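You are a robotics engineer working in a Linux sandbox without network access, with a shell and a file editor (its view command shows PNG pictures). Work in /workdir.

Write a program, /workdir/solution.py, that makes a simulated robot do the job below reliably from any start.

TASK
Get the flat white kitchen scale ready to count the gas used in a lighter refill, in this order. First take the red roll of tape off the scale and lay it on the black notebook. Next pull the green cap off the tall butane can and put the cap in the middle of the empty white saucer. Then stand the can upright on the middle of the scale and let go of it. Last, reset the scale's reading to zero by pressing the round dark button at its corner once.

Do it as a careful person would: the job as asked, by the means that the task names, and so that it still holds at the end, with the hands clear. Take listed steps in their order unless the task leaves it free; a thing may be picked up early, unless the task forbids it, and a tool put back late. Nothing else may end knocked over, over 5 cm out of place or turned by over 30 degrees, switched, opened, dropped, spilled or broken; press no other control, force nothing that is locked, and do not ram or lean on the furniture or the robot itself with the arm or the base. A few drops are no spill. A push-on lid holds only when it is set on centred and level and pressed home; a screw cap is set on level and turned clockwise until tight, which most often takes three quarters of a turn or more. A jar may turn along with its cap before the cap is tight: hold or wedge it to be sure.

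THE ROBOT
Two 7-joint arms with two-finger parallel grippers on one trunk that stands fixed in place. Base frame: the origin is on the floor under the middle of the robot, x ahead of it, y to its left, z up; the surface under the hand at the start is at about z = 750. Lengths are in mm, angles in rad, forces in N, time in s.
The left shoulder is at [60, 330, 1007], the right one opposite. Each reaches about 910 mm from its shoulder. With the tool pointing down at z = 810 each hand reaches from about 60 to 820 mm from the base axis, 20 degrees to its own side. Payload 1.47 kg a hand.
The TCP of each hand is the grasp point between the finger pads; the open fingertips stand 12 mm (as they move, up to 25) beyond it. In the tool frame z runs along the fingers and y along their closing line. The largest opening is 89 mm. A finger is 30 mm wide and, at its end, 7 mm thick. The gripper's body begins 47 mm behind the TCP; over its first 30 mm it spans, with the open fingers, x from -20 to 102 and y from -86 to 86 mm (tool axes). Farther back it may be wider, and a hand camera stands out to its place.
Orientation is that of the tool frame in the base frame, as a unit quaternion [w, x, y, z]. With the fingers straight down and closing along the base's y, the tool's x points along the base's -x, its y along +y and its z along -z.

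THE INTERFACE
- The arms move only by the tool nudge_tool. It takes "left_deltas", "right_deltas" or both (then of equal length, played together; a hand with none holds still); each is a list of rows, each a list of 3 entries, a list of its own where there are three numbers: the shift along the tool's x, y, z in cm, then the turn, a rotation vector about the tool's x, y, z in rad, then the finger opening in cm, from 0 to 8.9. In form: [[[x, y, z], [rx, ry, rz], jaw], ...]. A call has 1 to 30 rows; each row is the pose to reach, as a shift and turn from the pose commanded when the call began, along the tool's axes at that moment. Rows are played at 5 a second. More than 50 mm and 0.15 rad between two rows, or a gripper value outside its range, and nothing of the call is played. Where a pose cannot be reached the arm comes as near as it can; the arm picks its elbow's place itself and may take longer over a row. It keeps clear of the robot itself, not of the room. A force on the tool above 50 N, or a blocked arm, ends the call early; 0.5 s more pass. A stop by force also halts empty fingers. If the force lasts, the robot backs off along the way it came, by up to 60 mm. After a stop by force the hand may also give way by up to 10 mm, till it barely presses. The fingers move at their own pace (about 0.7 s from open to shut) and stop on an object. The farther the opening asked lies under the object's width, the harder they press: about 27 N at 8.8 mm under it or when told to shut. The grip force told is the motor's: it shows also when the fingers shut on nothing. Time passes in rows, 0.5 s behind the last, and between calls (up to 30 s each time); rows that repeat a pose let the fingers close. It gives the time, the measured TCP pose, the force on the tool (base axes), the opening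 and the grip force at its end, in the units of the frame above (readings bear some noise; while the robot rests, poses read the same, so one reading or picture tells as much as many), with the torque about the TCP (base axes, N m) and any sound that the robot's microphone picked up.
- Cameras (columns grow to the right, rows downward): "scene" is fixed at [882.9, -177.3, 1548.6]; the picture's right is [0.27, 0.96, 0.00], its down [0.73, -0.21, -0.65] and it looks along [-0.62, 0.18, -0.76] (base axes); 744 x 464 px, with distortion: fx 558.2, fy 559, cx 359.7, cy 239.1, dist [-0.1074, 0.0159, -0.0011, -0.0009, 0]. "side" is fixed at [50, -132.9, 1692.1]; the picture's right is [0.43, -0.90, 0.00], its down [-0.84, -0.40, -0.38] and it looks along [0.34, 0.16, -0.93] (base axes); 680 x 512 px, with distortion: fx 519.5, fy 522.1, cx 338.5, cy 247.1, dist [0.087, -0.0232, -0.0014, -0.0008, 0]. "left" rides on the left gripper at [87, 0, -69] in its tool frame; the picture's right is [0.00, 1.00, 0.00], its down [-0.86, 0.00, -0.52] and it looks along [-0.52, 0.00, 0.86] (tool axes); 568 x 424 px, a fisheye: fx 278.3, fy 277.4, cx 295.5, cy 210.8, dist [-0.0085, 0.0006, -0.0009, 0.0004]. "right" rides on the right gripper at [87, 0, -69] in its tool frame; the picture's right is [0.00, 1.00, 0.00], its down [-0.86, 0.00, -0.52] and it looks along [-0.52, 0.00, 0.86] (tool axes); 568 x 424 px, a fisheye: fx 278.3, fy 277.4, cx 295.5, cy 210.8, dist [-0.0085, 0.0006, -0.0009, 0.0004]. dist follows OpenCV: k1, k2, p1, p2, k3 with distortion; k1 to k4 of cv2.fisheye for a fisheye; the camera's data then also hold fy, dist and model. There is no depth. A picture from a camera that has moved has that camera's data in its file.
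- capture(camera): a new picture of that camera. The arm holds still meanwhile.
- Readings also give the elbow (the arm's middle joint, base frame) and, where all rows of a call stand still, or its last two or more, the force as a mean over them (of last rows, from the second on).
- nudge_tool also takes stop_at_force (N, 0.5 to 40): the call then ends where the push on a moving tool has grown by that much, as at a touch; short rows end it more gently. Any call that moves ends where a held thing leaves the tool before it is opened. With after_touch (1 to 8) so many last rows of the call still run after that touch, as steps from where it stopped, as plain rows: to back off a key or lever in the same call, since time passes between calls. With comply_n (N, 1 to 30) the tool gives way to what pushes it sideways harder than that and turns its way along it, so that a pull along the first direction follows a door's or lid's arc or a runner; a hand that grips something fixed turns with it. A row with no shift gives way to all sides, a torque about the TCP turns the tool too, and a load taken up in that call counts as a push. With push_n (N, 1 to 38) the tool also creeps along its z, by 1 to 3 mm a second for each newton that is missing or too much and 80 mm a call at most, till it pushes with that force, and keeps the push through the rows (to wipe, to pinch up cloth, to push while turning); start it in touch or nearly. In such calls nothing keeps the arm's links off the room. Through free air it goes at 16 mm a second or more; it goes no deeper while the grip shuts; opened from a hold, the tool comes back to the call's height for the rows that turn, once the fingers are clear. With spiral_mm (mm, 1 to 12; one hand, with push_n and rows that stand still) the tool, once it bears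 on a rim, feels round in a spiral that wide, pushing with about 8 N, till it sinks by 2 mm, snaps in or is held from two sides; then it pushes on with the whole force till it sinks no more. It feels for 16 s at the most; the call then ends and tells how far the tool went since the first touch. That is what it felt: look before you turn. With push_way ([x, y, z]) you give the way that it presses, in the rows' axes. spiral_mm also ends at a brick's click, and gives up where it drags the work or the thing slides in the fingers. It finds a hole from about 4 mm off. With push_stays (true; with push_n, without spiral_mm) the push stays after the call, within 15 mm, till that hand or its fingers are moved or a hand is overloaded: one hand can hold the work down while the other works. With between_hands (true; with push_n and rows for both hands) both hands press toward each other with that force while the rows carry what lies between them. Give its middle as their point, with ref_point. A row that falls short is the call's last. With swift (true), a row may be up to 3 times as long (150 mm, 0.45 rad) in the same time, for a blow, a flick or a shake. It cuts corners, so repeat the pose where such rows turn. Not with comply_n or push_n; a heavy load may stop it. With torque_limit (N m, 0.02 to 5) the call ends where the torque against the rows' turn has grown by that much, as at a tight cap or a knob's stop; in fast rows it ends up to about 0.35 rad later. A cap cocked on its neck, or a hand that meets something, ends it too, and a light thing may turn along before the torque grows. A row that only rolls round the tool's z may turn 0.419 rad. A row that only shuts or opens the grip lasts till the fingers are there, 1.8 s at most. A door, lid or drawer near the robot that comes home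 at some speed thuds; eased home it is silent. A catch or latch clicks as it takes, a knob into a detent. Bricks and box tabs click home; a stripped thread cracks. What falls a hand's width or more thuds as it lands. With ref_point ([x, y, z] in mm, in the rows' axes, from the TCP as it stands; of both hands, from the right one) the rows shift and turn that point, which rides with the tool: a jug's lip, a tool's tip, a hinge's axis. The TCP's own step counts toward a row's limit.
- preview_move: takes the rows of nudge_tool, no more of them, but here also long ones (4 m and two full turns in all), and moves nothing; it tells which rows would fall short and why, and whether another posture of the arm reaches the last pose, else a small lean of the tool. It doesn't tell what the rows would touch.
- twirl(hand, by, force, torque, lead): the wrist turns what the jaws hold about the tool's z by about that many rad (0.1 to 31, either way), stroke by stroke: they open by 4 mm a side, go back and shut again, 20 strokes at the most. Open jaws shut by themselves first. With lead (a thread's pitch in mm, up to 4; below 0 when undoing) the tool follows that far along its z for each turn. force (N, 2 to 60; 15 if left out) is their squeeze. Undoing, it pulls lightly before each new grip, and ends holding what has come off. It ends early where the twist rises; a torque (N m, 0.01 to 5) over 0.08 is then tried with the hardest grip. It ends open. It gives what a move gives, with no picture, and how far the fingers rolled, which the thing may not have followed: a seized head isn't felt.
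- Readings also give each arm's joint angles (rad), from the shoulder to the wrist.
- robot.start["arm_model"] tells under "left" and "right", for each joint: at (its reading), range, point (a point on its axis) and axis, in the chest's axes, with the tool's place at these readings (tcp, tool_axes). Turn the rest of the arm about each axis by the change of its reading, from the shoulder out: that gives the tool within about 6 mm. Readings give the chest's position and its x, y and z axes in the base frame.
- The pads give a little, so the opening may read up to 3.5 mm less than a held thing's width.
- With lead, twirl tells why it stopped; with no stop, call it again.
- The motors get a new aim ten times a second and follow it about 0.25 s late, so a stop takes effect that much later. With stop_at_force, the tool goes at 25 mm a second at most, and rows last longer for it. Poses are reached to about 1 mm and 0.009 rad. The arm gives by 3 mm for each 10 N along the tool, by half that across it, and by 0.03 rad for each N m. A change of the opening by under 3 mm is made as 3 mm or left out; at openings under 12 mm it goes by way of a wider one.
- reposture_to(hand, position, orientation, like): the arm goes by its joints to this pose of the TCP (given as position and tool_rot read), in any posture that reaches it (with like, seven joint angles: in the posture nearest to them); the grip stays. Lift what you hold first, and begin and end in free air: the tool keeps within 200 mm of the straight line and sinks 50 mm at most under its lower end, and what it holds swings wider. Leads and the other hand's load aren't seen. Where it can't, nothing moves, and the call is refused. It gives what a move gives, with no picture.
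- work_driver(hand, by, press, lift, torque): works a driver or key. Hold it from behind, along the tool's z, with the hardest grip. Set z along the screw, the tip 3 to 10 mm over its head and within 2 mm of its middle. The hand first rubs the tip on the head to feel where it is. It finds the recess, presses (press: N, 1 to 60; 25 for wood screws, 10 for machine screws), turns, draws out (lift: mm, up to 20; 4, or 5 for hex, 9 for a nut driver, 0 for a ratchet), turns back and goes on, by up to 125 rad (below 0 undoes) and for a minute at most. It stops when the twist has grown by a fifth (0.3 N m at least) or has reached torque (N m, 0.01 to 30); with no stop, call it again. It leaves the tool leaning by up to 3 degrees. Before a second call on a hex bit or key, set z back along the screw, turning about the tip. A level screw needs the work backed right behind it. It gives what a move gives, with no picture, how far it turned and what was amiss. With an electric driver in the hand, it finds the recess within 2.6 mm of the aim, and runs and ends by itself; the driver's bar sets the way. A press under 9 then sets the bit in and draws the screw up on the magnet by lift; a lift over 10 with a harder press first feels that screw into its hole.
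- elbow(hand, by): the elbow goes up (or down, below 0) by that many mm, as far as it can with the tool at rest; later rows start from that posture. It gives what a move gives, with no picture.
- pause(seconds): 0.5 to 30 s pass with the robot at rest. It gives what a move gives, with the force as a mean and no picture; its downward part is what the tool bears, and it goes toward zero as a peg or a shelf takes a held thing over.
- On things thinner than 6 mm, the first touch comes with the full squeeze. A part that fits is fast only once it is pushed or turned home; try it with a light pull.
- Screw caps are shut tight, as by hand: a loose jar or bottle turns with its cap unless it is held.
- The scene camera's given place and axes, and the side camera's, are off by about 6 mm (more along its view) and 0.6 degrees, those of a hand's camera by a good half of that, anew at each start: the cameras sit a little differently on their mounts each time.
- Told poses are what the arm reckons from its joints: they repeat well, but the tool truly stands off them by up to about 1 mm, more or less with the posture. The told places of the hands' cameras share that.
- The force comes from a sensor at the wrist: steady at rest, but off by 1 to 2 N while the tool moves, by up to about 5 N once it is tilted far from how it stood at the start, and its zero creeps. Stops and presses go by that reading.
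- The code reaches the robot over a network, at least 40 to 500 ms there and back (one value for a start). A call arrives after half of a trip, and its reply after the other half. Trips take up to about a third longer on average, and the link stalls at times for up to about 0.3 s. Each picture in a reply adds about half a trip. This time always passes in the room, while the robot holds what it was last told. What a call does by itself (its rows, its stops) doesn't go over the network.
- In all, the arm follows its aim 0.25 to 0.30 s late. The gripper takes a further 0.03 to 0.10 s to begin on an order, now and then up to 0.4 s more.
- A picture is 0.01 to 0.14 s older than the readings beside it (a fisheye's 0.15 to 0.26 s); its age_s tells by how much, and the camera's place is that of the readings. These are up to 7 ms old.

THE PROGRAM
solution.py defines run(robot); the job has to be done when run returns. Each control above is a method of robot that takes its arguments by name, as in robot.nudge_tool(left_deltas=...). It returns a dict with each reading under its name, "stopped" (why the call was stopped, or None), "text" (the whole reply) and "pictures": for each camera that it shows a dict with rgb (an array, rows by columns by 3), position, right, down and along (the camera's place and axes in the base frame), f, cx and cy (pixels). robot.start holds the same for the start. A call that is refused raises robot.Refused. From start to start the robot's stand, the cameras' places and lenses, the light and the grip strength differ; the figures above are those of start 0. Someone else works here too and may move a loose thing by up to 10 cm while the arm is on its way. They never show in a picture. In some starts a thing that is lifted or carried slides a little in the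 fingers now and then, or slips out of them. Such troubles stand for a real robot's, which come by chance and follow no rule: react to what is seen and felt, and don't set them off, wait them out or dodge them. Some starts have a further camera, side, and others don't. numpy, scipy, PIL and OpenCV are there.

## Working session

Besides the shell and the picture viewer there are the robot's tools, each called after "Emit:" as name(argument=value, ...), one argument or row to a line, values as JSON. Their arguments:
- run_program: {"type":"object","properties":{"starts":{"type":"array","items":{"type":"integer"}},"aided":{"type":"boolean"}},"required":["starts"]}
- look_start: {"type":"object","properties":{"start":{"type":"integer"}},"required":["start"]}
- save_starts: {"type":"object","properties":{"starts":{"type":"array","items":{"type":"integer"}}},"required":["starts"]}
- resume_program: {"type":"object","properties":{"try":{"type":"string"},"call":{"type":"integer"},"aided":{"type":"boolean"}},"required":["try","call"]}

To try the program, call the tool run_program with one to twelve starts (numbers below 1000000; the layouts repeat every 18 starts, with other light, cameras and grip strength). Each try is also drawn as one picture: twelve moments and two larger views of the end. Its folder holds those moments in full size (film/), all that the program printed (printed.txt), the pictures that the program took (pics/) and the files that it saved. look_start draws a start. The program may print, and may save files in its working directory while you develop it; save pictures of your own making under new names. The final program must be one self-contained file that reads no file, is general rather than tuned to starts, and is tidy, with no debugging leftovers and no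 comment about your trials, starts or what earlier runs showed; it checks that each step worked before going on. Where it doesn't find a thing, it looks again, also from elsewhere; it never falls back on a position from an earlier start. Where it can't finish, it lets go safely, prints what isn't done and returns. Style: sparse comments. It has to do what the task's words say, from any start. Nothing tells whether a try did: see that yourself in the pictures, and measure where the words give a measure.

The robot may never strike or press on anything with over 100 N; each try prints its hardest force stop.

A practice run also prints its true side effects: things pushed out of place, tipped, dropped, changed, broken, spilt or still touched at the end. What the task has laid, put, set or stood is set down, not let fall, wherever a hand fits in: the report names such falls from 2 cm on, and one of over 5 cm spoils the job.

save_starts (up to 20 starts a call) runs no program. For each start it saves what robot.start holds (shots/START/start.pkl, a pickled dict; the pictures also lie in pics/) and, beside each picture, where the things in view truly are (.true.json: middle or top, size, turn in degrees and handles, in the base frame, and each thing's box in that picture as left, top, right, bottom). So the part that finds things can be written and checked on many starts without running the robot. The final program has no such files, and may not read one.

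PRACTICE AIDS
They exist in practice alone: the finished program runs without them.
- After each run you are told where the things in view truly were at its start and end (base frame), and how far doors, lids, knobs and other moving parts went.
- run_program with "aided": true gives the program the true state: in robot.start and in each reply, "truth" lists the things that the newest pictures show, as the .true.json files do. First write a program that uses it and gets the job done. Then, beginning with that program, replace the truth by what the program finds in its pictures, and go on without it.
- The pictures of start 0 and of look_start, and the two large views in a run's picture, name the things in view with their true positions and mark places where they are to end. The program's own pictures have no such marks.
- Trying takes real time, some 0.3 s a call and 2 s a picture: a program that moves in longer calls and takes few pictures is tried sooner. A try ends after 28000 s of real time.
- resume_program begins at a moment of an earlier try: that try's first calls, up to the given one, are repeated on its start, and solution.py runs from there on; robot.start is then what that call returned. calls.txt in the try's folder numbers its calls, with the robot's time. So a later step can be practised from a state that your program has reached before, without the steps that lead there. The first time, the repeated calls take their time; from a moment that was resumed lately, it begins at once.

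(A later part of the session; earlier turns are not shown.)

```bash
cd /workdir && ls && cat p3_task.py
```

```text
__pycache__
aided_script.py
build.sh
cal.py
cal2.py
cal3.py
cam0.py
collect.py
dist.py
ed.py
fault.sh
kin.py
lg.sh
mk.py
mont.py
p1_vision.py
p2_move.py
p3_old.py
p3_task.py
p8_fault.py
p9_dev.py
pics
rm.py
runs
shots
solution.py
start0
t1.py
t10.py
t2.py
t3.py
t4.py
t5.py
t6.py
t7.py
t8.py
t9.py
tab.py
v
vt.py

# ---------------------------------------------------------------- the job

class Job:
    def __init__(self, robot):
        self.robot, readings = robot, dict(robot.start)
        self.left, self.right = Arm(robot, "left", readings), Arm(robot, "right", readings)
        self.cameras = [self.right, self.left] + [Camera(robot, name) for name in robot.start["pictures"]
                                                  if name not in ("left", "right")]
        self.seen, self.form, self.set_down, self.blocked = {}, {}, set(), []
        self.capped = True

    # ------------------------------------------------------------ finding things

    def floor(self, spot):
        """Height of the surface under a place."""
        for plate in (SCALE, BOOK, SAUCER):
            if plate.name in self.seen and plate.outside(self.seen[plate.name], spot) < 0:
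                return TABLE + plate.floor
        return TABLE

    def match(self, view, shape, near):
        if isinstance(shape, Plate):
            return view.fit(shape, near)
        loose = view.fit(shape, near, heights=(TABLE + 2, TABLE + 16), free_z=True)
        resting = view.fit(shape, loose[1], 25, (self.floor(loose[1]),))
        return loose if loose[0] > resting[0] + 0.08 and loose[1][2] > TABLE else resting

    def spot(self, view, shape):
        """The thing's pose in this view, or None; the last sighting of each thing is kept."""
        last = self.seen.get(shape.name)
        forms = (CAP, LYING_CAP) if isinstance(shape, Cap) else (shape,)
        for near in [None] if last is None else [last, None]:
            score, pose, form = max(((*self.match(view, form, near), form) for form in forms),
                                    key=lambda fit: fit[0] + 0.05 * (fit[2] is self.form.get(shape.name)))
            if score > MATCH - 0.1 * (near is not None and apart(pose, near) < 6):
                break
        else:
            return None
        if shape is SCALE and last is None:
            pose = view.facing(pose)
        elif shape is SCALE and np.cos(pose[3] - last[3]) < 0:
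            pose = pose + [0, 0, 0, np.pi]
        if pose is not None:
            self.seen[shape.name], self.form[shape.name] = pose, form
        return pose

    def search(self, arm, shape):
        """Look with this hand's camera, then with the others, then from other places."""
        for camera in sorted(self.cameras, key=lambda camera: camera is not arm):
            if self.spot(camera.look(), shape) is not None:
                return self.seen[shape.name]
        for free in (self.left, self.right):
            if free is not arm and free.holds() and free.tcp[2] - CAN_GRIP < TABLE + 10:
                free.let_go()
            if not free.holds():
                self.point_down(free)
                back = [*free.tcp[:2], max(free.tcp[2], HIGH)]
                free.move(back)
                for x, y in ((450, 330), (560, 160), (350, 160)):
                    free.move([x, y * free.side, HIGH + 50])
                    pose = self.spot(free.look(), shape)
                    if pose is not None:
                        break
                free.move(back)
                if pose is not None:
                    return pose
        raise Stuck(f"the {shape.name} is not to be found")

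    def in_hand(self, arm, shape, slack=(-14, 8)):
        """Pose of a thing between the fingers, or None."""
        expected = np.append(arm.tcp - UP * shape.grip, np.radians(arm.heading) * (shape is LYING_CAP))
        heights = np.unique(np.maximum(expected[2] + np.arange(*slack, 2.0), TABLE - 4))
        score, pose = arm.look().fit(shape, expected, 14, heights, True)
        return pose if score > MATCH - 0.08 and pose[2] > TABLE - 9 else None

    def survey(self):
        views = [camera.view(self.robot.start["pictures"][camera.name]) for camera in self.cameras]
        for shape in (SCALE, BOOK, SAUCER, TAPE, CAPPED_CAN):
            if not any(self.spot(view, shape) is not None for view in views):
                self.search(self.right, shape)
        self.left.repose(self.lookout() + UP * 30, self.side_heading(self.seen["can"]))
        over = self.pan() + [-40, -130, 280]
        self.right.repose(over, self.right.bearing(over) + 135)

    def pan(self):
        return place(self.seen[SCALE.name], [*PAN, SCALE_HEIGHT])

    # ------------------------------------------------------------ finding ways

    def lookout(self):
        """Where the left hand waits, with the scale and the saucer in view."""
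        return np.append(self.pan()[:2] + [0, 280], HIGH)

    def park_left(self):
        self.travel(self.left, self.lookout(), self.side_heading(self.seen["can"]))

    def side_heading(self, spot):
        return self.right.bearing(spot) + 45

    def tall_things(self):
        """Points on the can, and on the right hand while that holds it."""
        angle, height = grid(np.arange(0, 6.2, 0.3), np.arange(20, 181, 20)).T
        points = place(self.seen["can"], np.c_[CAN_R * np.cos(angle), CAN_R * np.sin(angle), height])
        if self.right.dip > 45:
            return points
        hand = np.vstack([box((-15, 15), (-50, 50), (-47, 0)), box((-30, 100), (-70, 70), (-250, -60))])
        return np.vstack([points, self.right.tcp + hand @ self.right.axes.T])

    def free_heading(self, arm, tcp, along=None):
        """The heading that keeps a hand pointing down clear of the can, the rims and the button."""
        points = np.vstack([self.tall_things(), place(self.seen[SCALE.name], [[*BUTTON, 24]])]
                           + [place(self.seen[plate.name], plate.rim) for plate in (SCALE, BOOK, SAUCER)])
        points = points[(points[:, 2] > tcp[2] - 22) & (np.linalg.norm(points[:, :2] - tcp[:2], axis=1) > 20)]
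        headings = arm.heading + np.arange(-360, 361, 10) if along is None else along + np.arange(-720, 721, 180)

        def merit(heading):
            repeat = any(abs((heading - old + 90) % 180 - 90) < 35 for old in self.blocked)
            return min(clearance(points, tcp, heading), 28) - 0.05 * abs(heading - arm.heading) - 12 * repeat

        return max(headings[np.abs(headings - arm.bearing(tcp)) < 145], key=merit)

    def grip_pose(self, arm, name):
        """Where the hand has to be, and its heading, to take the tape or the cap from above."""
        pose, form = self.seen[name], self.form[name]
        tcp = pose[:3] + UP * form.grip
        return tcp, self.free_heading(arm, tcp, np.degrees(pose[3]) if form is LYING_CAP else None)

    def travel(self, arm, to, heading=None, step=35.0):
        """Move a hand that points down, over the top of the can if that stands in the way."""
        heading = arm.heading if heading is None else heading
        way, points = np.linspace([*arm.tcp, arm.heading], [*to, heading], 20), self.tall_things()
        gaps = [clearance(points, p[:3], p[3]) for p in way]
        if min(gaps) < min(20, gaps[0] - 3, gaps[-1] - 3):
            arm.move([*arm.tcp[:2], max(arm.tcp[2], HIGH)], step=step)
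            arm.move([*to[:2], max(to[2], HIGH)], heading, step=step)
        return arm.move(to, heading, 90, step)

    def point_down(self, arm):
        if arm.dip < 45:
            arm.move([*arm.tcp[:2], HIGH + 20], dip=90)

    # ------------------------------------------------------------ tape and cap

    def pick_up(self, arm, shape):
        self.point_down(arm)
        for _ in range(2 * TRIES):
            last = self.seen[shape.name]
            tcp, heading = self.grip_pose(arm, shape.name)
            if clearance(self.tall_things(), tcp, heading) < 4:
                return False
            self.travel(arm, tcp + UP * 45, heading)
            change = self.search(arm, shape) - last
            if np.linalg.norm(change[:3]) < 3 and abs(np.sin(change[3])) < 0.12:
                break
        else:
            return False
        self.set_down.discard(shape.name)
        form = self.form[shape.name]
        if not arm.move(self.seen[shape.name][:3] + UP * form.grip, stop_at_force=6):
            self.blocked.append(arm.heading)
        else:
            pose = self.in_hand(arm, form)
            if pose is not None and apart(pose, arm.tcp) < 7 and arm.grip(form):
                arm.move([*arm.tcp[:2], CARRY + form.grip], step=10)
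                self.blocked.clear()
                return True
        arm.let_go()
        return False

    def put_down(self, arm, plate):
        shape = arm.load
        offset = -UP * shape.grip
        for _ in range(2 * TRIES):
            to = np.append(self.seen[plate.name][:2], CARRY + 2) - offset
            if arm.holds():
                self.travel(arm, to, self.free_heading(arm, to), 25)
            if not arm.holds():
                break
            goal, held = self.search(arm, plate), self.in_hand(arm, shape)
            if held is not None:
                offset = held[:3] - arm.tcp
            if apart(arm.tcp + offset, goal) < 2.5:
                break
        if arm.let_go():
            self.set_down.add(shape.name)
        self.seen[shape.name] = np.append(arm.tcp[:2], [self.floor(arm.tcp), 0])
        arm.shift(UP * np.clip(HIGH - arm.tcp[2], 0, 70))

    def lies_on(self, arm, shape, plate, slack):
        off = apart(self.search(arm, plate), self.search(arm, shape))
        return off < slack and shape.name in self.set_down

    def move_tape(self, slack=14):
        for _ in range(2 * TRIES):
            if self.lies_on(self.right, TAPE, BOOK, slack):
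                return
            if self.pick_up(self.right, TAPE):
                self.put_down(self.right, BOOK)
        raise Stuck("the tape could not be laid on the notebook")

    def move_cap(self, slack=8):
        for _ in range(2 * TRIES):
            if not self.capped and CAP.name not in self.set_down and self.right.holds():
                self.capped = self.in_hand(self.right, OPEN_TOP, (-42, 30)) is None
            if self.capped:
                holding = self.pull_cap()
            elif self.lies_on(self.left, CAP, SAUCER, slack):
                self.park_left()
                return
            else:
                self.make_room()
                holding = self.pick_up(self.left, CAP)
            if holding:
                self.put_down(self.left, SAUCER)
        raise Stuck("the cap could not be put in the saucer")

    def pull_cap(self):
        """The right hand holds the can while the left pulls; True if the left then has the cap."""
        left = self.left
        if not self.right.holds():
            self.park_left()
            self.grasp_can()
        self.held_can()
        can = self.seen["can"]
        beyond = apart(can, left.shoulder) - REACH_HIGH
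        if beyond > 0:
            self.carry_can(can[:3] + toward(can, self.pan(), 1.3 * beyond + 35))
        grip = self.seen["can"][:3] + UP * (CAN_RIM + CAP.grip)
        self.travel(left, grip + UP * 66, self.right.heading)
        if left.move(grip + UP * 40) and left.move(grip, stop_at_force=6) and left.grip(CAP):
            left.move(grip + UP * 24, step=4)
            left.move(grip + UP * 50, step=13)
            self.capped = self.in_hand(self.right, OPEN_TOP, (-42, 30)) is None
            if not self.capped:
                self.form[CAP.name] = CAP
                left.shift(toward(left.tcp, self.seen[SAUCER.name], 90), step=25)
                return True
        left.let_go()
        return False

    def make_room(self):
        """Bring a stray cap within the left hand's reach, or take the can out of its way."""
        right, cap, can = self.right, self.seen[CAP.name], self.seen["can"]
        if apart(cap, self.left.shoulder) > REACH_LOW:
            self.park_left()
            if right.holds():
                right.let_go()
            if self.pick_up(right, CAP):
                self.put_down(right, SCALE)
                self.travel(right, self.pan() + [0, -230, 260])
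        elif clearance(self.tall_things(), *self.grip_pose(self.left, CAP.name)) < 15:
            def merit(goal):
                wrist = goal - 300 * tool_axes(self.side_heading(goal), 0)[:, 2]
                return (min(off_line(cap, goal, wrist), 190) - 0.1 * apart(goal, can)
                        + 10 * min(off_line(cap, can, goal) - 70, 0))

            self.park_left()
            if not right.holds():
                self.grasp_can()
            goals = can[:3] + grid(np.arange(-220, 121, 20), np.arange(-60, 121, 20), [0])
            self.carry_can(max((g for g in goals if 480 < apart(g, right.shoulder) < 780), key=merit))

    # ------------------------------------------------------------ can

    def held_can(self):
        can = self.in_hand(self.right, CAPPED_TOP if self.capped else OPEN_TOP, (-42, 30))
        if can is None or not self.right.holds():
            return None
        self.seen["can"] = can
        return can

    def grasp_can(self):
        """Take the can from the side, in short stages with a look before each."""
        arm = self.right
        whole, top = (CAPPED_CAN, CAPPED_TOP) if self.capped else (OPEN_CAN, OPEN_TOP)
        for _ in range(TRIES):
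            can = self.search(arm, whole)
            heading = self.side_heading(can)
            back = -tool_axes(heading, 0)[:, 2]
            stage = can[:3] + UP * (CAN_GRIP + 100) + back * 140
            if arm.dip > 45:
                arm.move([*(arm.tcp + stage)[:2] / 2, HIGH], heading)
            arm.move(stage, heading, SIDE_DIP)
            for gap, slack in ((100, 30), (50, 8), (0, 5)):
                last, can = can, self.spot(arm.look(), whole)
                guard = {"stop_at_force": 5} if gap == 0 else {}
                if can is None or apart(can, last) > slack:
                    break
                if not arm.move(can[:3] + UP * CAN_GRIP + back * gap, **guard):
                    break
            else:
                can = self.in_hand(arm, top)
                if can is not None and apart(can, arm.tcp) < 9 and arm.grip(whole):
                    return
            if apart(arm.tcp, stage) > 20:
                arm.let_go()
        raise Stuck("the can could not be gripped")

    def carry_can(self, goal):
        """Carry the can low in short steps, making up for any sliding; None if it is lost."""
        arm = self.right
        for _ in range(50):
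            can = self.held_can()
            if can is None:
                return None
            slid = arm.tcp[2] - can[2] - CAN_GRIP
            on_edge = abs(SCALE.outside(self.seen[SCALE.name], can)) < CAN_R
            if slid > 16 and can[2] < self.floor(can) + 4 and not on_edge:
                arm.set_jaw(OPEN)
                arm.move(can[:3] + UP * CAN_GRIP, stop_at_force=5)
                arm.grip(arm.load)
            elif can[2] < CARRY - 5:
                arm.shift(UP * (CARRY - can[2]), step=10)
            elif apart(can, goal) > 2:
                to = arm.tcp + toward(can, goal, 22)
                arm.move(to, self.side_heading(to), step=12)
            else:
                return can
        return None

    def stand_can(self):
        arm = self.right
        for _ in range(TRIES):
            self.search(self.left, SCALE)
            if not arm.holds():
                if apart(self.search(arm, OPEN_CAN), self.pan()) < 9:
                    return
                self.grasp_can()
            for _ in range(TRIES):
                can = self.carry_can(self.pan())
                self.search(self.left, SCALE)
                if can is None or apart(can, self.pan()) < 4:
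                    break
            if can is None and arm.holds():
                # Held askew: it rights itself when set down on the level pan.
                arm.move([*arm.tcp[:2], CARRY + CAN_GRIP + 35], step=10)
                arm.move([*self.pan()[:2], arm.tcp[2]], self.side_heading(self.pan()), step=12)
            arm.let_go()
        raise Stuck("the can could not be stood on the scale")

    def recheck(self):
        self.point_down(self.right)
        self.move_tape(25)
        self.move_cap(18)

    # ------------------------------------------------------------ button

    def button(self):
        return place(self.seen[SCALE.name], [*BUTTON, SCALE_HEIGHT])

    def reads_zero(self):
        """Read the display, from other places too if need be; None if it stays illegible."""
        arm = self.right
        for offset in ([0, 0, 200], [50, -40, 230], [0, 60, 260]):
            self.travel(arm, place(self.seen[SCALE.name], np.add([*BUTTON, 0], offset)))
            self.robot.pause(seconds=2)
            view = arm.look()
            scale = self.spot(view, SCALE)
            zero = None if scale is None else view.shows_zero(scale)
            if zero is not None:
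                return zero
        return None

    def aim_at_button(self):
        """Bring the shut fingertips 10 mm over the button."""
        arm = self.right
        for height in (170, 60) + (60,) * TRIES:
            self.seen["can"] = np.append(self.pan(), 0)
            tcp = self.button() + UP * (BUTTON_HEIGHT + tip_reach(0))
            self.travel(arm, tcp + UP * height, self.free_heading(arm, tcp))
            view = arm.look()
            if self.spot(view, SCALE) is None:
                self.search(self.left, SCALE)
            score, button = view.fit(KEY, np.append(self.button(), 0), 10, (TABLE + SCALE_HEIGHT,))
            if height < 100 and score > MATCH and apart(button, arm.tcp) < 5:
                return arm.move([*button[:2], tcp[2] + 10])
        return False

    def tare(self):
        arm = self.right
        arm.set_jaw(0)
        for force in (8, 18, 32):
            if not self.aim_at_button():
                raise Stuck("the button could not be reached")
            clicked = arm.press(20 + force / 2, force)
            zero = self.reads_zero()
            if clicked and not zero:
                zero = self.reads_zero()
            if zero:
                return
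            if clicked or zero is None:
                raise Stuck("the button was pressed, but the display was not seen to read zero")
        raise Stuck("the button does not give")

    def give_up(self):
        for arm in (self.left, self.right):
            if arm.load is not None or arm.tcp[2] < HIGH - 60:
                try:
                    arm.let_go()
                except self.robot.Refused as refusal:
                    print(f"The {arm.name} hand could not be cleared: {refusal}")


def run(robot):
    job = Job(robot)
    steps = [("find the things", job.survey),
             ("lay the tape on the notebook", job.move_tape),
             ("put the cap in the saucer", job.move_cap),
             ("stand the can on the scale", job.stand_can),
             ("check the tape and the cap", job.recheck),
             ("zero the scale", job.tare)]
    for index, (_, step) in enumerate(steps):
        try:
            step()
        except (Stuck, robot.Refused) as trouble:
            job.give_up()
            print(f"Stopped: {trouble}. Not done:", "; ".join(name for name, _ in steps[index:]))
            return
    print("Done: the scale bears the open can and reads zero.")
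```

```bash
cd /workdir && cat p1_vision.py p2_move.py p8_fault.py p9_dev.py build.sh fault.sh lg.sh
```

```text
"""Clear the scale, uncap the butane can, stand it on the scale and tare."""
import cv2
import numpy as np
from scipy.spatial.transform import Rotation

UP = np.array([0.0, 0.0, 1.0])
TABLE = 750.0
WORK_MIDDLE, WORK_SPAN = (530.0, 30.0), (300.0, 570.0)
SCALE_HALF, SCALE_HEIGHT = (110.0, 85.0), 18.0
PAN, DISPLAY, BUTTON = (18.0, 0.0), (-86.0, 0.0), (-86.0, -55.0)
BOOK_HALF, BOOK_HEIGHT = (70.0, 46.5), 13.0
SAUCER_R, SAUCER_HEIGHT, SAUCER_FLOOR = 75.0, 20.0, 6.0
TAPE_R, TAPE_HEIGHT = 31.0, 19.0
CAP_R, CAP_HEIGHT = 25.8, 40.0
CAN_R, CAN_LABEL, CAN_RIM = 26.0, (19.0, 96.5), 140.0
BUTTON_R, BUTTON_HEIGHT = 9.0, 3.0

OPEN, HIGH, CARRY, SIDE_DIP = 89.0, 1010.0, TABLE + 30, 6.0
CAN_GRIP, REACH_HIGH, REACH_LOW, MATCH, TRIES = 100.0, 650.0, 690.0, 0.5, 5
ELBOW_OUT = [0.7, -0.4, -0.3, 2.1, -0.1, 1.3]


# ---------------------------------------------------------------- seeing

def ramp(value, zero, one):
    return np.clip((value - zero) / (one - zero), 0, 1)


def grid(*axes):
    return np.stack(np.meshgrid(*axes, indexing="ij"), -1).reshape(-1, len(axes))


def place(pose, points):
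    """Base-frame positions of points given in the frame of pose = (x, y, z, yaw)."""
    pose, points = np.asarray(pose, float), np.asarray(points, float)
    c, s = np.cos(pose[..., 3]), np.sin(pose[..., 3])
    x, y = points[..., 0], points[..., 1]
    z = points[..., 2] if points.shape[-1] == 3 else 0 * x
    return np.stack([pose[..., 0] + c * x - s * y, pose[..., 1] + s * x + c * y,
                     pose[..., 2] + z], -1)


def project(pic, points):
    axes = np.array([pic["right"], pic["down"], pic["along"]])
    x, y, z = np.moveaxis((points - pic["position"]) @ axes.T, -1, 0)
    k, r = pic["dist"], np.hypot(x, y) + 1e-9
    angle = np.arctan2(r, z)
    if pic["model"] == "fisheye":
        gain = angle * np.polyval([k[3], k[2], k[1], k[0], 1], angle * angle) / r
        u, v, ahead = x * gain, y * gain, angle < 1.6
    else:
        x, y = x / np.maximum(z, 1), y / np.maximum(z, 1)
        r2 = x * x + y * y
        gain = 1 + k[0] * r2 + k[1] * r2 * r2
        u = x * gain + 2 * k[2] * x * y + k[3] * (r2 + 2 * x * x)
        v = y * gain + 2 * k[3] * x * y + k[2] * (r2 + 2 * y * y)
        ahead = angle < 0.9
    pixels = np.stack([pic["f"] * u + pic["cx"], pic["fy"] * v + pic["cy"]], -1)
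    return np.where(ahead[..., None], pixels, -1000).astype(np.float32)


def sample(image, pixels):
    return cv2.remap(image, pixels, None, cv2.INTER_LINEAR)


def log_colour(rgb):
    r, g, b = np.moveaxis(np.log(cv2.GaussianBlur(rgb.astype(np.float32), (0, 0), 1.2) + 4), -1, 0)
    return r - g, b - g, g


def table_tint(pic):
    """The table's colour in this camera, as the reference for all other colours."""
    spots = grid(np.arange(300.0, 800, 8), np.arange(-450.0, 550, 8), [TABLE])
    pixels = project(pic, spots[None])
    a, b, g = (sample(channel, pixels)[0] for channel in log_colour(pic["rgb"]))
    a, b = a[g > 3.3], b[g > 3.3]
    green = a < np.percentile(a, 15) + 0.12
    return np.median(a[green]), np.median(b[green])


class View:
    """A picture with its colour classes and edge directions."""

    def __init__(self, pic, tint, hidden=()):
        self.pic, self.eye = pic, np.array(pic["position"], float)
        a, b, g = log_colour(pic["rgb"])
        a, b = a - np.float32(tint[0]), b - np.float32(tint[1])
        self.clear = np.ones(g.shape, np.float32)
        if pic["model"] == "fisheye":
            rows, cols = np.indices(g.shape)
            self.clear[np.hypot(cols - pic["cx"], rows - pic["cy"]) > 1.03 * pic["f"]] = 0
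        for solid in hidden:
            pixels = project(pic, solid)
            pixels = pixels[pixels[:, 0] > -1000].astype(np.int32)
            if len(pixels):
                cv2.fillConvexPoly(self.clear, cv2.convexHull(pixels), 0)
        table = (np.abs(a) < 0.15) & (np.abs(b) < 0.1) & (self.clear > 0)
        level = np.median(g[table] if table.sum() > 500 else g)
        g = g - level
        grey = ramp(a, 0.2, 0.35) * ramp(a, 1.0, 0.85)
        self.colour = {
            "green": ramp(a, 0.35, 0.2) * ramp(np.abs(b), 0.3, 0.2),
            "white": grey * ramp(g, 0.0, 0.3),
            "black": grey * ramp(g, 0.5, 0.2),
            "red": ramp(a, 0.8, 1.05) * ramp(b, -0.35, -0.15),
            "teal": ramp(b - 0.2 * a, 0.01, 0.06) * ramp(a, 0.42, 0.3) * ramp(b, 0.35, 0.22),
        }
        image = pic["rgb"].astype(np.float32) * np.float32(100 / np.exp(level))
        self.edges = [self.edge_map(image, blur) for blur in (1.0, 2.0)]

    @staticmethod
    def edge_map(image, blur):
        image = cv2.GaussianBlur(image, (0, 0), blur)
        gx, gy = (cv2.Sobel(image, cv2.CV_32F, i, 1 - i, scale=blur / 8) for i in (1, 0))
        xx, yy, xy = (cv2.GaussianBlur((p * q).sum(-1), (0, 0), blur)
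                      for p, q in ((gx, gx), (gy, gy), (gx, gy)))
        size = int(4 * blur) + 1
        strength = cv2.dilate(xx + yy, np.ones((size, size), np.uint8)) + 6
        return np.dstack([(yy - xx) / strength, -2 * xy / strength])

    def mean(self, values, pixels):
        seen = sample(self.clear, pixels)
        return (values * seen).sum(1) / np.maximum(seen.sum(1), 0.6 * seen.shape[1])

    def score(self, shape, poses, rough=False):
        """How well the shape at each pose matches the picture's colours and edges, up to 1."""
        lines, patches = shape.model(poses, self.eye)
        colour = 1.0
        for name, wanted, points in patches:
            pixels = project(self.pic, points)
            share = sample(self.colour[name], pixels)
            colour = colour * self.mean(share if wanted else 1 - share, pixels)
        colour = colour ** (2 / len(patches))
        if rough and not shape.faint:
            return colour
        pixels = [project(self.pic, line) for line in lines]
        step = np.hstack([np.gradient(p, axis=1) for p in pixels])
        pixels = np.hstack(pixels)
        turn = 2 * np.arctan2(step[..., 1], step[..., 0])
        edge = sample(self.edges[rough], pixels)
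        along = edge[..., 0] * np.cos(turn) + edge[..., 1] * np.sin(turn)
        score = 0.7 * self.mean(along, pixels) + 0.3 * colour
        if isinstance(shape, Cap):
            inside = project(self.pic, patches[0][2])
            score *= 1 - self.mean(sample(self.colour["white"], inside), inside)
        return score

    def polish(self, shape, pose, free_z):
        sight = pose[:3] + UP * shape.height - self.eye
        depth = np.append(sight / np.linalg.norm(sight), 0)
        side = np.cross(depth[:3], [0.3, 0.2, 1.0])
        side /= np.linalg.norm(side)
        ways = [np.append(side, 0), np.append(np.cross(side, depth[:3]), 0), 2 * depth]
        ways = ways if free_z else [[1, 0, 0, 0], [0, 1, 0, 0]]
        ways = np.array(ways + [[0, 0, 0, 0.012]] * (len(shape.yaws) > 1))
        moves = grid(*[np.arange(-2, 3)] * len(ways)) @ ways
        for step in (3, 2, 1, 1, 0.4):
            poses = pose + step * moves
            scores = self.score(shape, poses)
            pose = poses[scores.argmax()]
        return scores.max(), pose

    def fit(self, shape, near=None, span=130.0, heights=(TABLE,), free_z=False):
        """Best (score, pose) of the shape near a pose, or anywhere within reach."""
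        middle, spans, step = WORK_MIDDLE, WORK_SPAN, shape.step
        found = []
        if near is not None:
            middle, spans = near[:2], (span, span)
            if shape.faint:
                step = min(step, max(2, np.linalg.norm(near[:3] + UP * shape.height - self.eye) / 50))
            if free_z or near[2] in heights:
                found.append(self.polish(shape, near, free_z))
        xs, ys = (m + np.arange(-(s // step), s // step + 1) * step for m, s in zip(middle, spans))
        poses = grid(xs, ys, heights, shape.yaws)
        scores = np.concatenate([self.score(shape, poses[i:i + 4000], True)
                                 for i in range(0, len(poses), 4000)])
        for _ in range(6):
            pose = poses[scores.argmax()]
            found.append(self.polish(shape, pose, free_z))
            scores[np.linalg.norm(poses - pose, axis=1) < 2.5 * step] = -1
        return max(found, key=lambda item: item[0])

    def facing(self, scale):
        """The scale's pose, turned so that the button is at its corner; None if that doesn't show."""
        turns = [scale, scale + [0, 0, 0, np.pi]]
        marks = [self.polish(KEY, np.append(place(p, [*BUTTON, SCALE_HEIGHT]), 0), False)[0] for p in turns]
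        return turns[np.argmax(marks)] if max(marks) > 0.6 > min(marks) else None

    def shows_zero(self, scale):
        """Whether the display reads "0 g", told by the width of its text; None if illegible."""
        xs, ys = DISPLAY[0] + np.arange(-9, 9, 0.5), DISPLAY[1] + np.arange(-29, 29, 0.5)
        pixels = project(self.pic, place(scale, grid(xs, ys, [SCALE_HEIGHT])).reshape(len(xs), -1, 3))
        grey = cv2.GaussianBlur(sample(self.pic["rgb"], pixels).mean(-1) + 1, (0, 0), 1)
        paper = cv2.morphologyEx(grey, cv2.MORPH_CLOSE, np.ones((1, 17)), borderType=cv2.BORDER_REPLICATE)
        ink = np.percentile(1 - grey / paper, 85, axis=0)
        if sample(self.clear, pixels).mean() < 0.99 or ink.max() < 0.08:
            return None
        ends = np.abs(np.flatnonzero(ink > 0.35 * ink.max())[[0, -1]] / 2 - 29)
        if ends.max() > 20:
            return False
        return True if ends.min() > 10 else None


class Plate:
    """A level plate with rounded corners, of one colour, on the green table."""
    faint, step = False, 10.0

    def __init__(self, name, colour, half, corner, height, floor):
        self.name, self.colour, self.height, self.floor = name, colour, height, floor
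        self.half, self.corner = np.array(half), corner
        self.yaws = [0.0] if corner == max(half) else np.radians(np.arange(-90, 90, 10))
        self.rim, self.inner, self.outer = (self.outline(grow, count)
                                            for grow, count in ((0, 80), (-10, 20), (12, 20)))

    def outline(self, grow, count):
        angle = np.radians(np.arange(0.5, 362, 1.0))
        way = np.c_[np.cos(angle), np.sin(angle)]
        radius = max(self.corner + grow, 0)
        curve = np.sign(way) * (self.half + grow - radius) + way * radius
        run = np.append(0, np.cumsum(np.linalg.norm(np.diff(curve, axis=0), axis=1)))
        at = np.linspace(0, run[-1], count, endpoint=False)
        return np.c_[np.interp(at, run, curve[:, 0]), np.interp(at, run, curve[:, 1]),
                     np.full(count, self.height)]

    def outside(self, pose, spot):
        """How far a place lies outside the outline; below zero inside."""
        offset = np.abs(place([0, 0, 0, -pose[3]], spot[:2] - pose[:2])[:2]) - self.half + self.corner
        return np.linalg.norm(np.maximum(offset, 0)) + min(offset.max(), 0) - self.corner

    def model(self, poses, eye):
        rim, inner, outer = (place(poses[:, None], p) for p in (self.rim, self.inner, self.outer))
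        return [rim], [(self.colour, True, inner), (self.colour, False, outer)]


class Round:
    """An upright round thing, drawn as the camera would see it."""
    faint, step, yaws = True, 5.0, [0.0]

    def __init__(self, name, radius, height, draw, grip=None):
        self.name, self.radius, self.height, self.draw, self.grip = name, radius, height, draw, grip

    def model(self, poses, eye):
        sight = eye[:2] - poses[:, :2]
        frame = np.c_[poses[:, :3], np.arctan2(sight[:, 1], sight[:, 0])][:, None]
        limb = np.arccos(np.minimum(self.radius / (np.linalg.norm(sight, axis=1) + 1), 0.9))[:, None]

        def points(r, h, angle):
            angle = angle + 0 * limb
            return place(frame, np.stack(np.broadcast_arrays(r * np.cos(angle), r * np.sin(angle), h), -1))

        def ring(r, h, n=24):
            return points(r, h, np.linspace(0, 2 * np.pi, n, endpoint=False))

        def front(r, h, n=10):
            return points(r, h, 0.8 * limb * np.linspace(-1, 1, n))

        def back(r, h, n=10):
            return points(r, h, np.pi + (np.pi - limb) * np.linspace(-1, 1, n))

        def sides(r, low, high, n):
            return [points(r, np.linspace(low, high, n), sign * limb) for sign in (-1, 1)]

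        return self.draw(ring, front, back, sides)


class Cap:
    """The outline of the cap, standing on either end or lying on its side."""
    name, radius, faint, step = "cap", CAP_R, True, 5.0

    def __init__(self, lying):
        self.lying, self.height = lying, CAP_R if lying else CAP_HEIGHT / 2
        self.grip = self.height + 12
        self.yaws = np.radians(np.arange(-90, 90, 22.5)) if lying else [0.0]

    def model(self, poses, eye):
        middle = poses[:, None, :3] + UP * self.height
        axis = place(poses[:, None] * [0, 0, 0, 1], [1.0, 0.0]) if self.lying else UP
        along = ((eye - middle) * axis).sum(-1, keepdims=True)
        across = eye - middle - along * axis
        distance = np.linalg.norm(across, axis=-1, keepdims=True) + 1e-3
        front, limb = across / distance, np.arccos(np.minimum(CAP_R / distance, 0.9))
        side, half = np.cross(axis, front), CAP_HEIGHT / 2

        def points(r, h, angle):
            return middle + h * axis + r * (np.cos(angle) * front + np.sin(angle) * side)

        def end(r, h, n):
            run = np.linspace(-0.9, 0.9, n)[:, None]
            return points(r, h, np.where(along / h > 1, np.pi + (np.pi - limb) * run, limb * run))

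        def outline(grow, n):
            run = np.linspace(4 - half, half - 4, n // 2)[:, None]
            return [part for sign in (-1, 1) for part in (end(CAP_R - 0.6 + grow, sign * (half + grow / 2), n),
                                                         points(CAP_R + grow, run, sign * limb))]

        return outline(0, 14), [("teal", True, np.hstack(outline(-8, 4))), ("teal", False, np.hstack(outline(8, 5)))]


class Fingers:
    """The outline of the open fingers as their own hand's camera sees it."""
    faint, step, height, yaws = True, 1.5, 0.0, [0.0]

    def __init__(self, axes, opening):
        gap = opening / 2 + 0.65
        edges = [((14, gap + 7.6, 8), (15.3, gap + 8.1, -22), 8), ((15, gap + 1.5, 11), (15, gap + 5.5, 11), 3),
                 ((11, gap, 12), (-11, gap, 12), 8), ((-15.2, gap, 8), (-15.4, gap, -22), 8)]
        self.lines = [np.linspace(a, b, count) * [1, sign, 1] @ axes.T
                      for a, b, count in edges for sign in (-1, 1)]
        self.pads = grid([-8, 8], [-gap, gap], [-15, 5]) @ axes.T

    def model(self, poses, eye):
        at = poses[:, None, :3]
        return [at + line for line in self.lines], [("green", False, at + self.pads)]


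def draw_tape(ring, front, back, sides):
    r, h = TAPE_R, TAPE_HEIGHT
    around = np.hstack([back(r + 6, h), front(r + 6, 0, 6)])
    return ([ring(r, h, 32), ring(20.5, h), front(r, 0, 12)],
            [("red", True, ring(26, h, 16)), ("red", False, around), ("red", False, ring(12, h, 8))])


def can_drawing(capped, whole):
    """The can with or without its cap; if not whole, only what shows above the fingers."""
    def draw(ring, front, back, sides):
        lines = [front(CAN_R, h, 12) for h in (*CAN_LABEL[not whole:], CAN_RIM - 4.3, CAN_RIM)]
        lines += sides(CAN_R, 10 if whole else 100, 130, 12 if whole else 4)
        label = np.hstack([front(CAN_R, h, 5) for h in (28, 45, 90)])
        patches = [("green", False, label)] * whole
        if capped:
            top = CAN_RIM + CAP_HEIGHT
            lines += [ring(CAP_R - 1.4, top, 28)] + sides(CAP_R, CAN_RIM + 3, top - 5, 6)
            patches += [("green", True, front(CAP_R, top - 10, 6))] + [("teal", True, ring(18, top, 8))] * whole
        else:
            lines += [back(14, 156, 12), front(14, 152.5, 10)] + sides(1.7, 160, 168, 3)
            patches += [("green", False, front(21, 147)), ("green", False, ring(8, 156, 8))]
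        return lines, patches
    return draw


def draw_button(ring, front, back, sides):
    return ([back(BUTTON_R, BUTTON_HEIGHT, 12), front(BUTTON_R, 0, 12)],
            [("white", True, ring(BUTTON_R + 7, 0, 12))])


SCALE = Plate("scale", "white", SCALE_HALF, 20.0, SCALE_HEIGHT - 2, SCALE_HEIGHT)
BOOK = Plate("notebook", "black", BOOK_HALF, 4.0, BOOK_HEIGHT, BOOK_HEIGHT)
SAUCER = Plate("saucer", "white", (SAUCER_R, SAUCER_R), SAUCER_R, SAUCER_HEIGHT, SAUCER_FLOOR)
TAPE = Round("tape", TAPE_R, TAPE_HEIGHT, draw_tape, TAPE_HEIGHT + 4)
CAP, LYING_CAP = Cap(False), Cap(True)
KEY = Round("button", BUTTON_R, BUTTON_HEIGHT, draw_button)
CAPPED_CAN, OPEN_CAN, CAPPED_TOP, OPEN_TOP = (Round("can", CAN_R, CAN_RIM, can_drawing(capped, whole), CAN_GRIP)
                                              for whole in (True, False) for capped in (True, False))


# ---------------------------------------------------------------- moving

class Stuck(Exception):
    """A step cannot be finished."""


def apart(a, b):
    return np.linalg.norm(np.subtract(a[:2], b[:2]))


def toward(a, b, most):
    """The level step from a to b, cut to a length."""
    return np.append(np.subtract(b[:2], a[:2]), 0) * min(1, most / (apart(a, b) + 1e-9))


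def off_line(spot, start, end):
    return min(apart(spot, point) for point in np.linspace(start[:2], end[:2], 30))


def tool_axes(heading, dip):
    """Axes of a hand that points toward heading and down by dip (degrees), its camera on top."""
    h, d = np.radians([heading, dip])
    z = np.array([np.cos(h) * np.cos(d), np.sin(h) * np.cos(d), -np.sin(d)])
    x = np.array([np.cos(h) * np.sin(d), np.sin(h) * np.sin(d), np.cos(d)])
    return np.c_[x, np.cross(z, x), z]


def tip_reach(opening):
    return np.interp(opening, [0, 30, 60, 89], [24, 23, 19.5, 12])


def box(*ranges):
    return grid(*(np.linspace(low, high, 3) for low, high in ranges))


def clearance(points, tcp, heading):
    """Least distance of points from a hand that points down, taken as a few boxes."""
    boxes = np.array([[(-15, 15), (-53, 53), (-47, 22)], [(-20, 102), (-86, 86), (-77, -47)],
                      [(-40, 110), (-60, 60), (-250, -77)], [(-70, 0), (-35, 35), (-180, -115)]])
    local = ((points - tcp) @ tool_axes(heading, 90))[:, None]
    gaps = np.maximum(boxes[..., 0] - local, local - boxes[..., 1])
    return (np.linalg.norm(np.maximum(gaps, 0), axis=-1) + np.minimum(gaps.max(-1), 0)).min()


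class Camera:
    def __init__(self, robot, name):
        self.robot, self.name = robot, name
        self.tint = table_tint(robot.start["pictures"][name])

    def view(self, pic):
        return View(pic, self.tint)

    def look(self):
        return self.view(self.robot.capture(camera=self.name)["pictures"][self.name])


class Arm(Camera):
    def __init__(self, robot, name, readings):
        super().__init__(robot, name)
        self.readings, self.side = readings, 1 if name == "left" else -1
        self.shoulder = np.add(robot.start["chest position"], [60, 330 * self.side, 0])
        self.jaw, self.load = OPEN, None
        self.read_angles()
        self.mount = self.find_mount(robot.start["pictures"][name])

    @property
    def tcp(self):
        return np.array(self.readings[self.name + "_position"], float)

    @property
    def axes(self):
        return Rotation.from_quat(np.roll(self.readings[self.name + "_tool_rot"], -1)).as_matrix()

    @property
    def width(self):
        return self.readings[self.name + "_grip_width"]

    def read_angles(self):
        """Take dip and heading from the readings; the heading counts whole turns of the wrist."""
        x, y, z = self.axes.T
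        self.dip = np.degrees(np.arctan2(-z[2], x[2]))
        about = self.bearing(self.tcp)
        if self.dip > 80:
            about += self.side * np.degrees(self.readings[self.name + "_joint angles"][6])
        self.heading = about + (np.degrees(np.arctan2(y[0], -y[1])) - about + 180) % 360 - 180

    def bearing(self, spot):
        return np.degrees(np.arctan2(spot[1] - self.shoulder[1], spot[0] - self.shoulder[0]))

    def find_mount(self, pic):
        """How far the camera sits off its told place, judged by where it sees the fingers."""
        score, pose = View(pic, self.tint).fit(Fingers(self.axes, self.width), np.append(self.tcp, 0), 13,
                                               self.tcp[2] + np.arange(-13, 14, 1.5), True)
        return (self.tcp - pose[:3]) @ self.axes * (score > 0.6)

    def view(self, pic):
        gap, tip = self.width / 2, tip_reach(self.width)
        solids = [box((-38, 38), (-55, 55), (-110, -66))]
        for sign in (-1, 1):
            solids.append(box((-16, 16), (sign * gap, sign * (gap + 11)), (-25, tip + 1)))
            solids.append(box((-19, 19), (sign * (gap + 2), sign * (gap + 42)), (-70, -24)))
        pic = dict(pic, position=pic["position"] + self.axes @ self.mount)
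        return View(pic, self.tint, [self.tcp + solid @ self.axes.T for solid in solids])

    def play(self, rows, **stops):
        rows = [[list(shift / 10), list(turn), self.jaw / 10] for shift, turn in rows]
        reply = self.robot.nudge_tool(**{self.name + "_deltas": rows}, **stops)
        self.readings.update(reply)
        return reply

    def move(self, to, heading=None, dip=None, step=35.0, **stops):
        """Go straight to a pose; False if something stopped the hand or it fell short."""
        goal = np.array([*to[:3], self.heading if heading is None else heading,
                         self.dip if dip is None else dip])
        while True:
            here = np.array([*self.tcp, self.heading, self.dip])
            count = int(max(np.linalg.norm((goal - here)[:3]) / step, np.hypot(*(goal - here)[3:]) / 7)) + 1
            way = np.linspace(here, goal, count + 1)[1:23]
            reply = self.play([((p[:3] - self.tcp) @ self.axes,
                                Rotation.from_matrix(self.axes.T @ tool_axes(*p[3:])).as_rotvec())
                               for p in way], **stops)
            self.heading, self.dip = way[-1, 3:]
            turned = Rotation.from_matrix(self.axes.T @ tool_axes(self.heading, self.dip)).magnitude()
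            if turned > 0.04:
                self.read_angles()
            if reply["stopped"] or turned > 0.1 or np.linalg.norm(self.tcp - way[-1, :3]) > 15:
                return False
            if len(way) == count:
                return True

    def repose(self, to, heading):
        """Go by the joints to a pose high over the table, pointing down, elbow out."""
        turn = Rotation.from_matrix(tool_axes(heading, 90)).as_quat()
        wrist = self.side * np.radians(heading - self.bearing(to))
        try:
            self.readings.update(self.robot.reposture_to(
                hand=self.name, position=list(to), orientation=list(np.roll(turn, 1)), like=ELBOW_OUT + [wrist]))
            self.read_angles()
        except self.robot.Refused:
            self.move(to, heading, 90)

    def shift(self, by, **options):
        return self.move(self.tcp + by, **options)

    def set_jaw(self, opening):
        self.jaw = opening
        self.play([(np.zeros(3), np.zeros(3))])

    def grip(self, shape):
        self.set_jaw(2 * shape.radius - 12)
        self.load = shape
        return self.holds()

    def holds(self):
        return self.load is not None and 2 < self.width - self.jaw < 19

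    def let_go(self):
        """Lower a held thing until it rests, open and draw away; True if something was set down."""
        if self.holds():
            lowest = TABLE + (23 if self.dip > 45 else CAN_GRIP - 8)
            self.move([*self.tcp[:2], lowest], step=3, stop_at_force=4)
        set_down = self.holds()
        self.set_jaw(OPEN)
        self.load = None
        if self.dip > 45:
            self.shift(UP * 60)
        else:
            back = -tool_axes(self.heading, 0)[:, 2]
            self.shift(back * 100 + UP * 15)
            self.shift(back * 50 + UP * 90)
        return set_down

    def press(self, depth, force):
        """Push down to a force and come straight back; True if something clicked."""
        depths = [*np.arange(2, depth, 2), depth - 10, depth - 20]
        reply = self.play([(UP * d, np.zeros(3)) for d in depths], stop_at_force=force, after_touch=2)
        return "click" in reply["text"].partition("heard")[2]



# ---- development only: make a held thing slip at a chosen moment
class _Faulty:
    def __init__(s, r):
        s.r, s.start, s.Refused = r, r.start, r.Refused
        s.rng = np.random.default_rng(int(sum(r.start['left_position']) * 10) + _SEED)
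        s.path = {k: 0.0 for k in _FAULTS}; s.at = {k: s.rng.uniform(*v) for k, v in _FAULTS.items()}
    def __getattr__(s, name): return getattr(s.r, name)
    def nudge_tool(s, **kw):
        h = 'left' if 'left_deltas' in kw else 'right'; rows = kw[h + '_deltas']; jaw = rows[0][2]
        what = 'tape' if 4.5 < jaw < 5.5 else None if not 3.5 < jaw < 4.5 else 'cap' if h == 'left' else 'can'
        if what in s.at and 'stop_at_force' not in kw:
            p = np.array([[0, 0, 0]] + [r[0] for r in rows]) * 10
            run = s.path[what] + np.cumsum(np.linalg.norm(np.diff(p, axis=0), axis=1)); s.path[what] = run[-1]
            if run[-1] > s.at[what]:
                k = int(np.argmax(run > s.at.pop(what))); print('FAULT', what, round(run[k]))
                first = [[r[0], r[1], jaw if i < k else jaw + 1.6] for i, r in enumerate(rows[:k + 2])]
                r = s.r.nudge_tool(**{h + '_deltas': first})
                r = s.r.nudge_tool(**{h + '_deltas': [[[0, 0, 0], [0, 0, 0], jaw]]})
                if what != 'can': r['stopped'] = 'the held thing left the tool'
                return r
        return s.r.nudge_tool(**kw)
_run0 = run
def run(robot): _run0(_Faulty(robot))


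# ---- development logging (not in the final file)
import functools as _ft, pickle as _pk, traceback as _tb
np.set_printoptions(suppress=True, precision=1, linewidth=250)
_log = open('log.txt', 'w'); _D = []; _T = {}
def _L(*a): print(*a, file=_log, flush=True)
class _Rob:
    def __init__(s, r): s.r, s.start, s.Refused, s.n, s.t = r, r.start, r.Refused, 0, 0; s.truth(r.start)
    def truth(s, r):
        tr = r.get('truth') or []
        if isinstance(tr, dict): tr = tr['things']
        for t in tr:
            o = _T.get(t['name'])
            if t['name'] in ('insulating tape', 'notebook', 'butane can', 'can cap', 'kitchen scale', 'parts saucer') and o and np.abs(np.array(o['centre']) - t['centre']).max() > 1.5:
                _L('      TRUE', t['name'], t['centre'], t['yaw'], t['tilt'], t['foot_top_z'])
            _T[t['name']] = t
    def __getattr__(s, name):
        def f(**kw):
            r = getattr(s.r, name)(**kw); s.n += 1; s.t = r.get('time_s', s.t); s.truth(r)
            if name == 'nudge_tool':
                h = 'left' if 'left_deltas' in kw else 'right'; rows = kw[h + '_deltas']
                _L(f'#{s.n} t={s.t}', h, len(rows), 'rows jaw', round(rows[-1][2] * 10), {k: v for k, v in kw.items() if 'deltas' not in k} or '', '->', np.array(r[h + '_position']), 'F', np.array(r[h + '_contact_force']), 'w', r[h + '_grip_width'], r[h + '_grip_force'], 'q', np.array(r[h + '_joint angles']), (r['stopped'] or '')[:110], 'HEARD' + r['text'].split('heard')[1][:40].replace('\n', ' ') if 'heard' in r['text'] else '')
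            else: _L(f'#{s.n}', name, kw if name != 'reposture_to' else (kw['hand'], r[kw['hand'] + '_position'], r[kw['hand'] + '_joint angles']))
            return r
        return f
def _wrap(cls, name, fmt):
    f = getattr(cls, name)
    @_ft.wraps(f)
    def g(self, *a, **k):
        if fmt is None: _L('==', name, *[getattr(x, 'name', x) for x in a])
        r = f(self, *a, **k)
        if fmt is not None: _L('    ', name, *fmt(self, a, r))
        return r
    setattr(cls, name, g)
_wrap(View, 'fit', lambda s, a, r: (getattr(a[0], 'name', 'fingers') + 'L' * getattr(a[0], 'lying', 0), '%.2f' % r[0], r[1][:3], '%.1f' % np.degrees(r[1][3]) if r[1][3] else ''))
_wrap(View, 'shows_zero', lambda s, a, r: (r,))
_wrap(Job, 'free_heading', lambda s, a, r: (r,))
for _n in 'recheck move_tape move_cap stand_can tare pick_up put_down pull_cap make_room search grasp_can carry_can reads_zero aim_at_button'.split(): _wrap(Job, _n, None)
_wrap(Arm, 'let_go', None)
_run = run
def run(robot):
    try: _run(_Rob(robot))
    except Exception: _L(_tb.format_exc()); raise
#!/bin/bash
cd /workdir; if [ "$1" = final ]; then cat p1_vision.py p2_move.py p3_task.py > solution.py; else cat p1_vision.py p2_move.py p3_task.py p9_dev.py > solution.py; fi; python -m py_compile solution.py && wc -l solution.py
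#!/bin/bash
# fault.sh seed "dict(cap=(30,160))"
cd /workdir; (cat p1_vision.py p2_move.py p3_task.py p9_dev.py; echo "_SEED, _FAULTS = $1, $2"; cat p8_fault.py) > solution.py; python -m py_compile solution.py && wc -l solution.py
#!/bin/bash
# lg.sh rundir from-pattern nlines
sed 's/ q \[[^]]*\]//; s/stopped in row/SIR/; s/ F \[/ F[/; s/capture {.camera.: /cam /; s/  */ /g' /workdir/runs/$1/log.txt | awk -v p="$2" '$0~p{f=1} f' | head -${3:-40} | cut -c1-170
```

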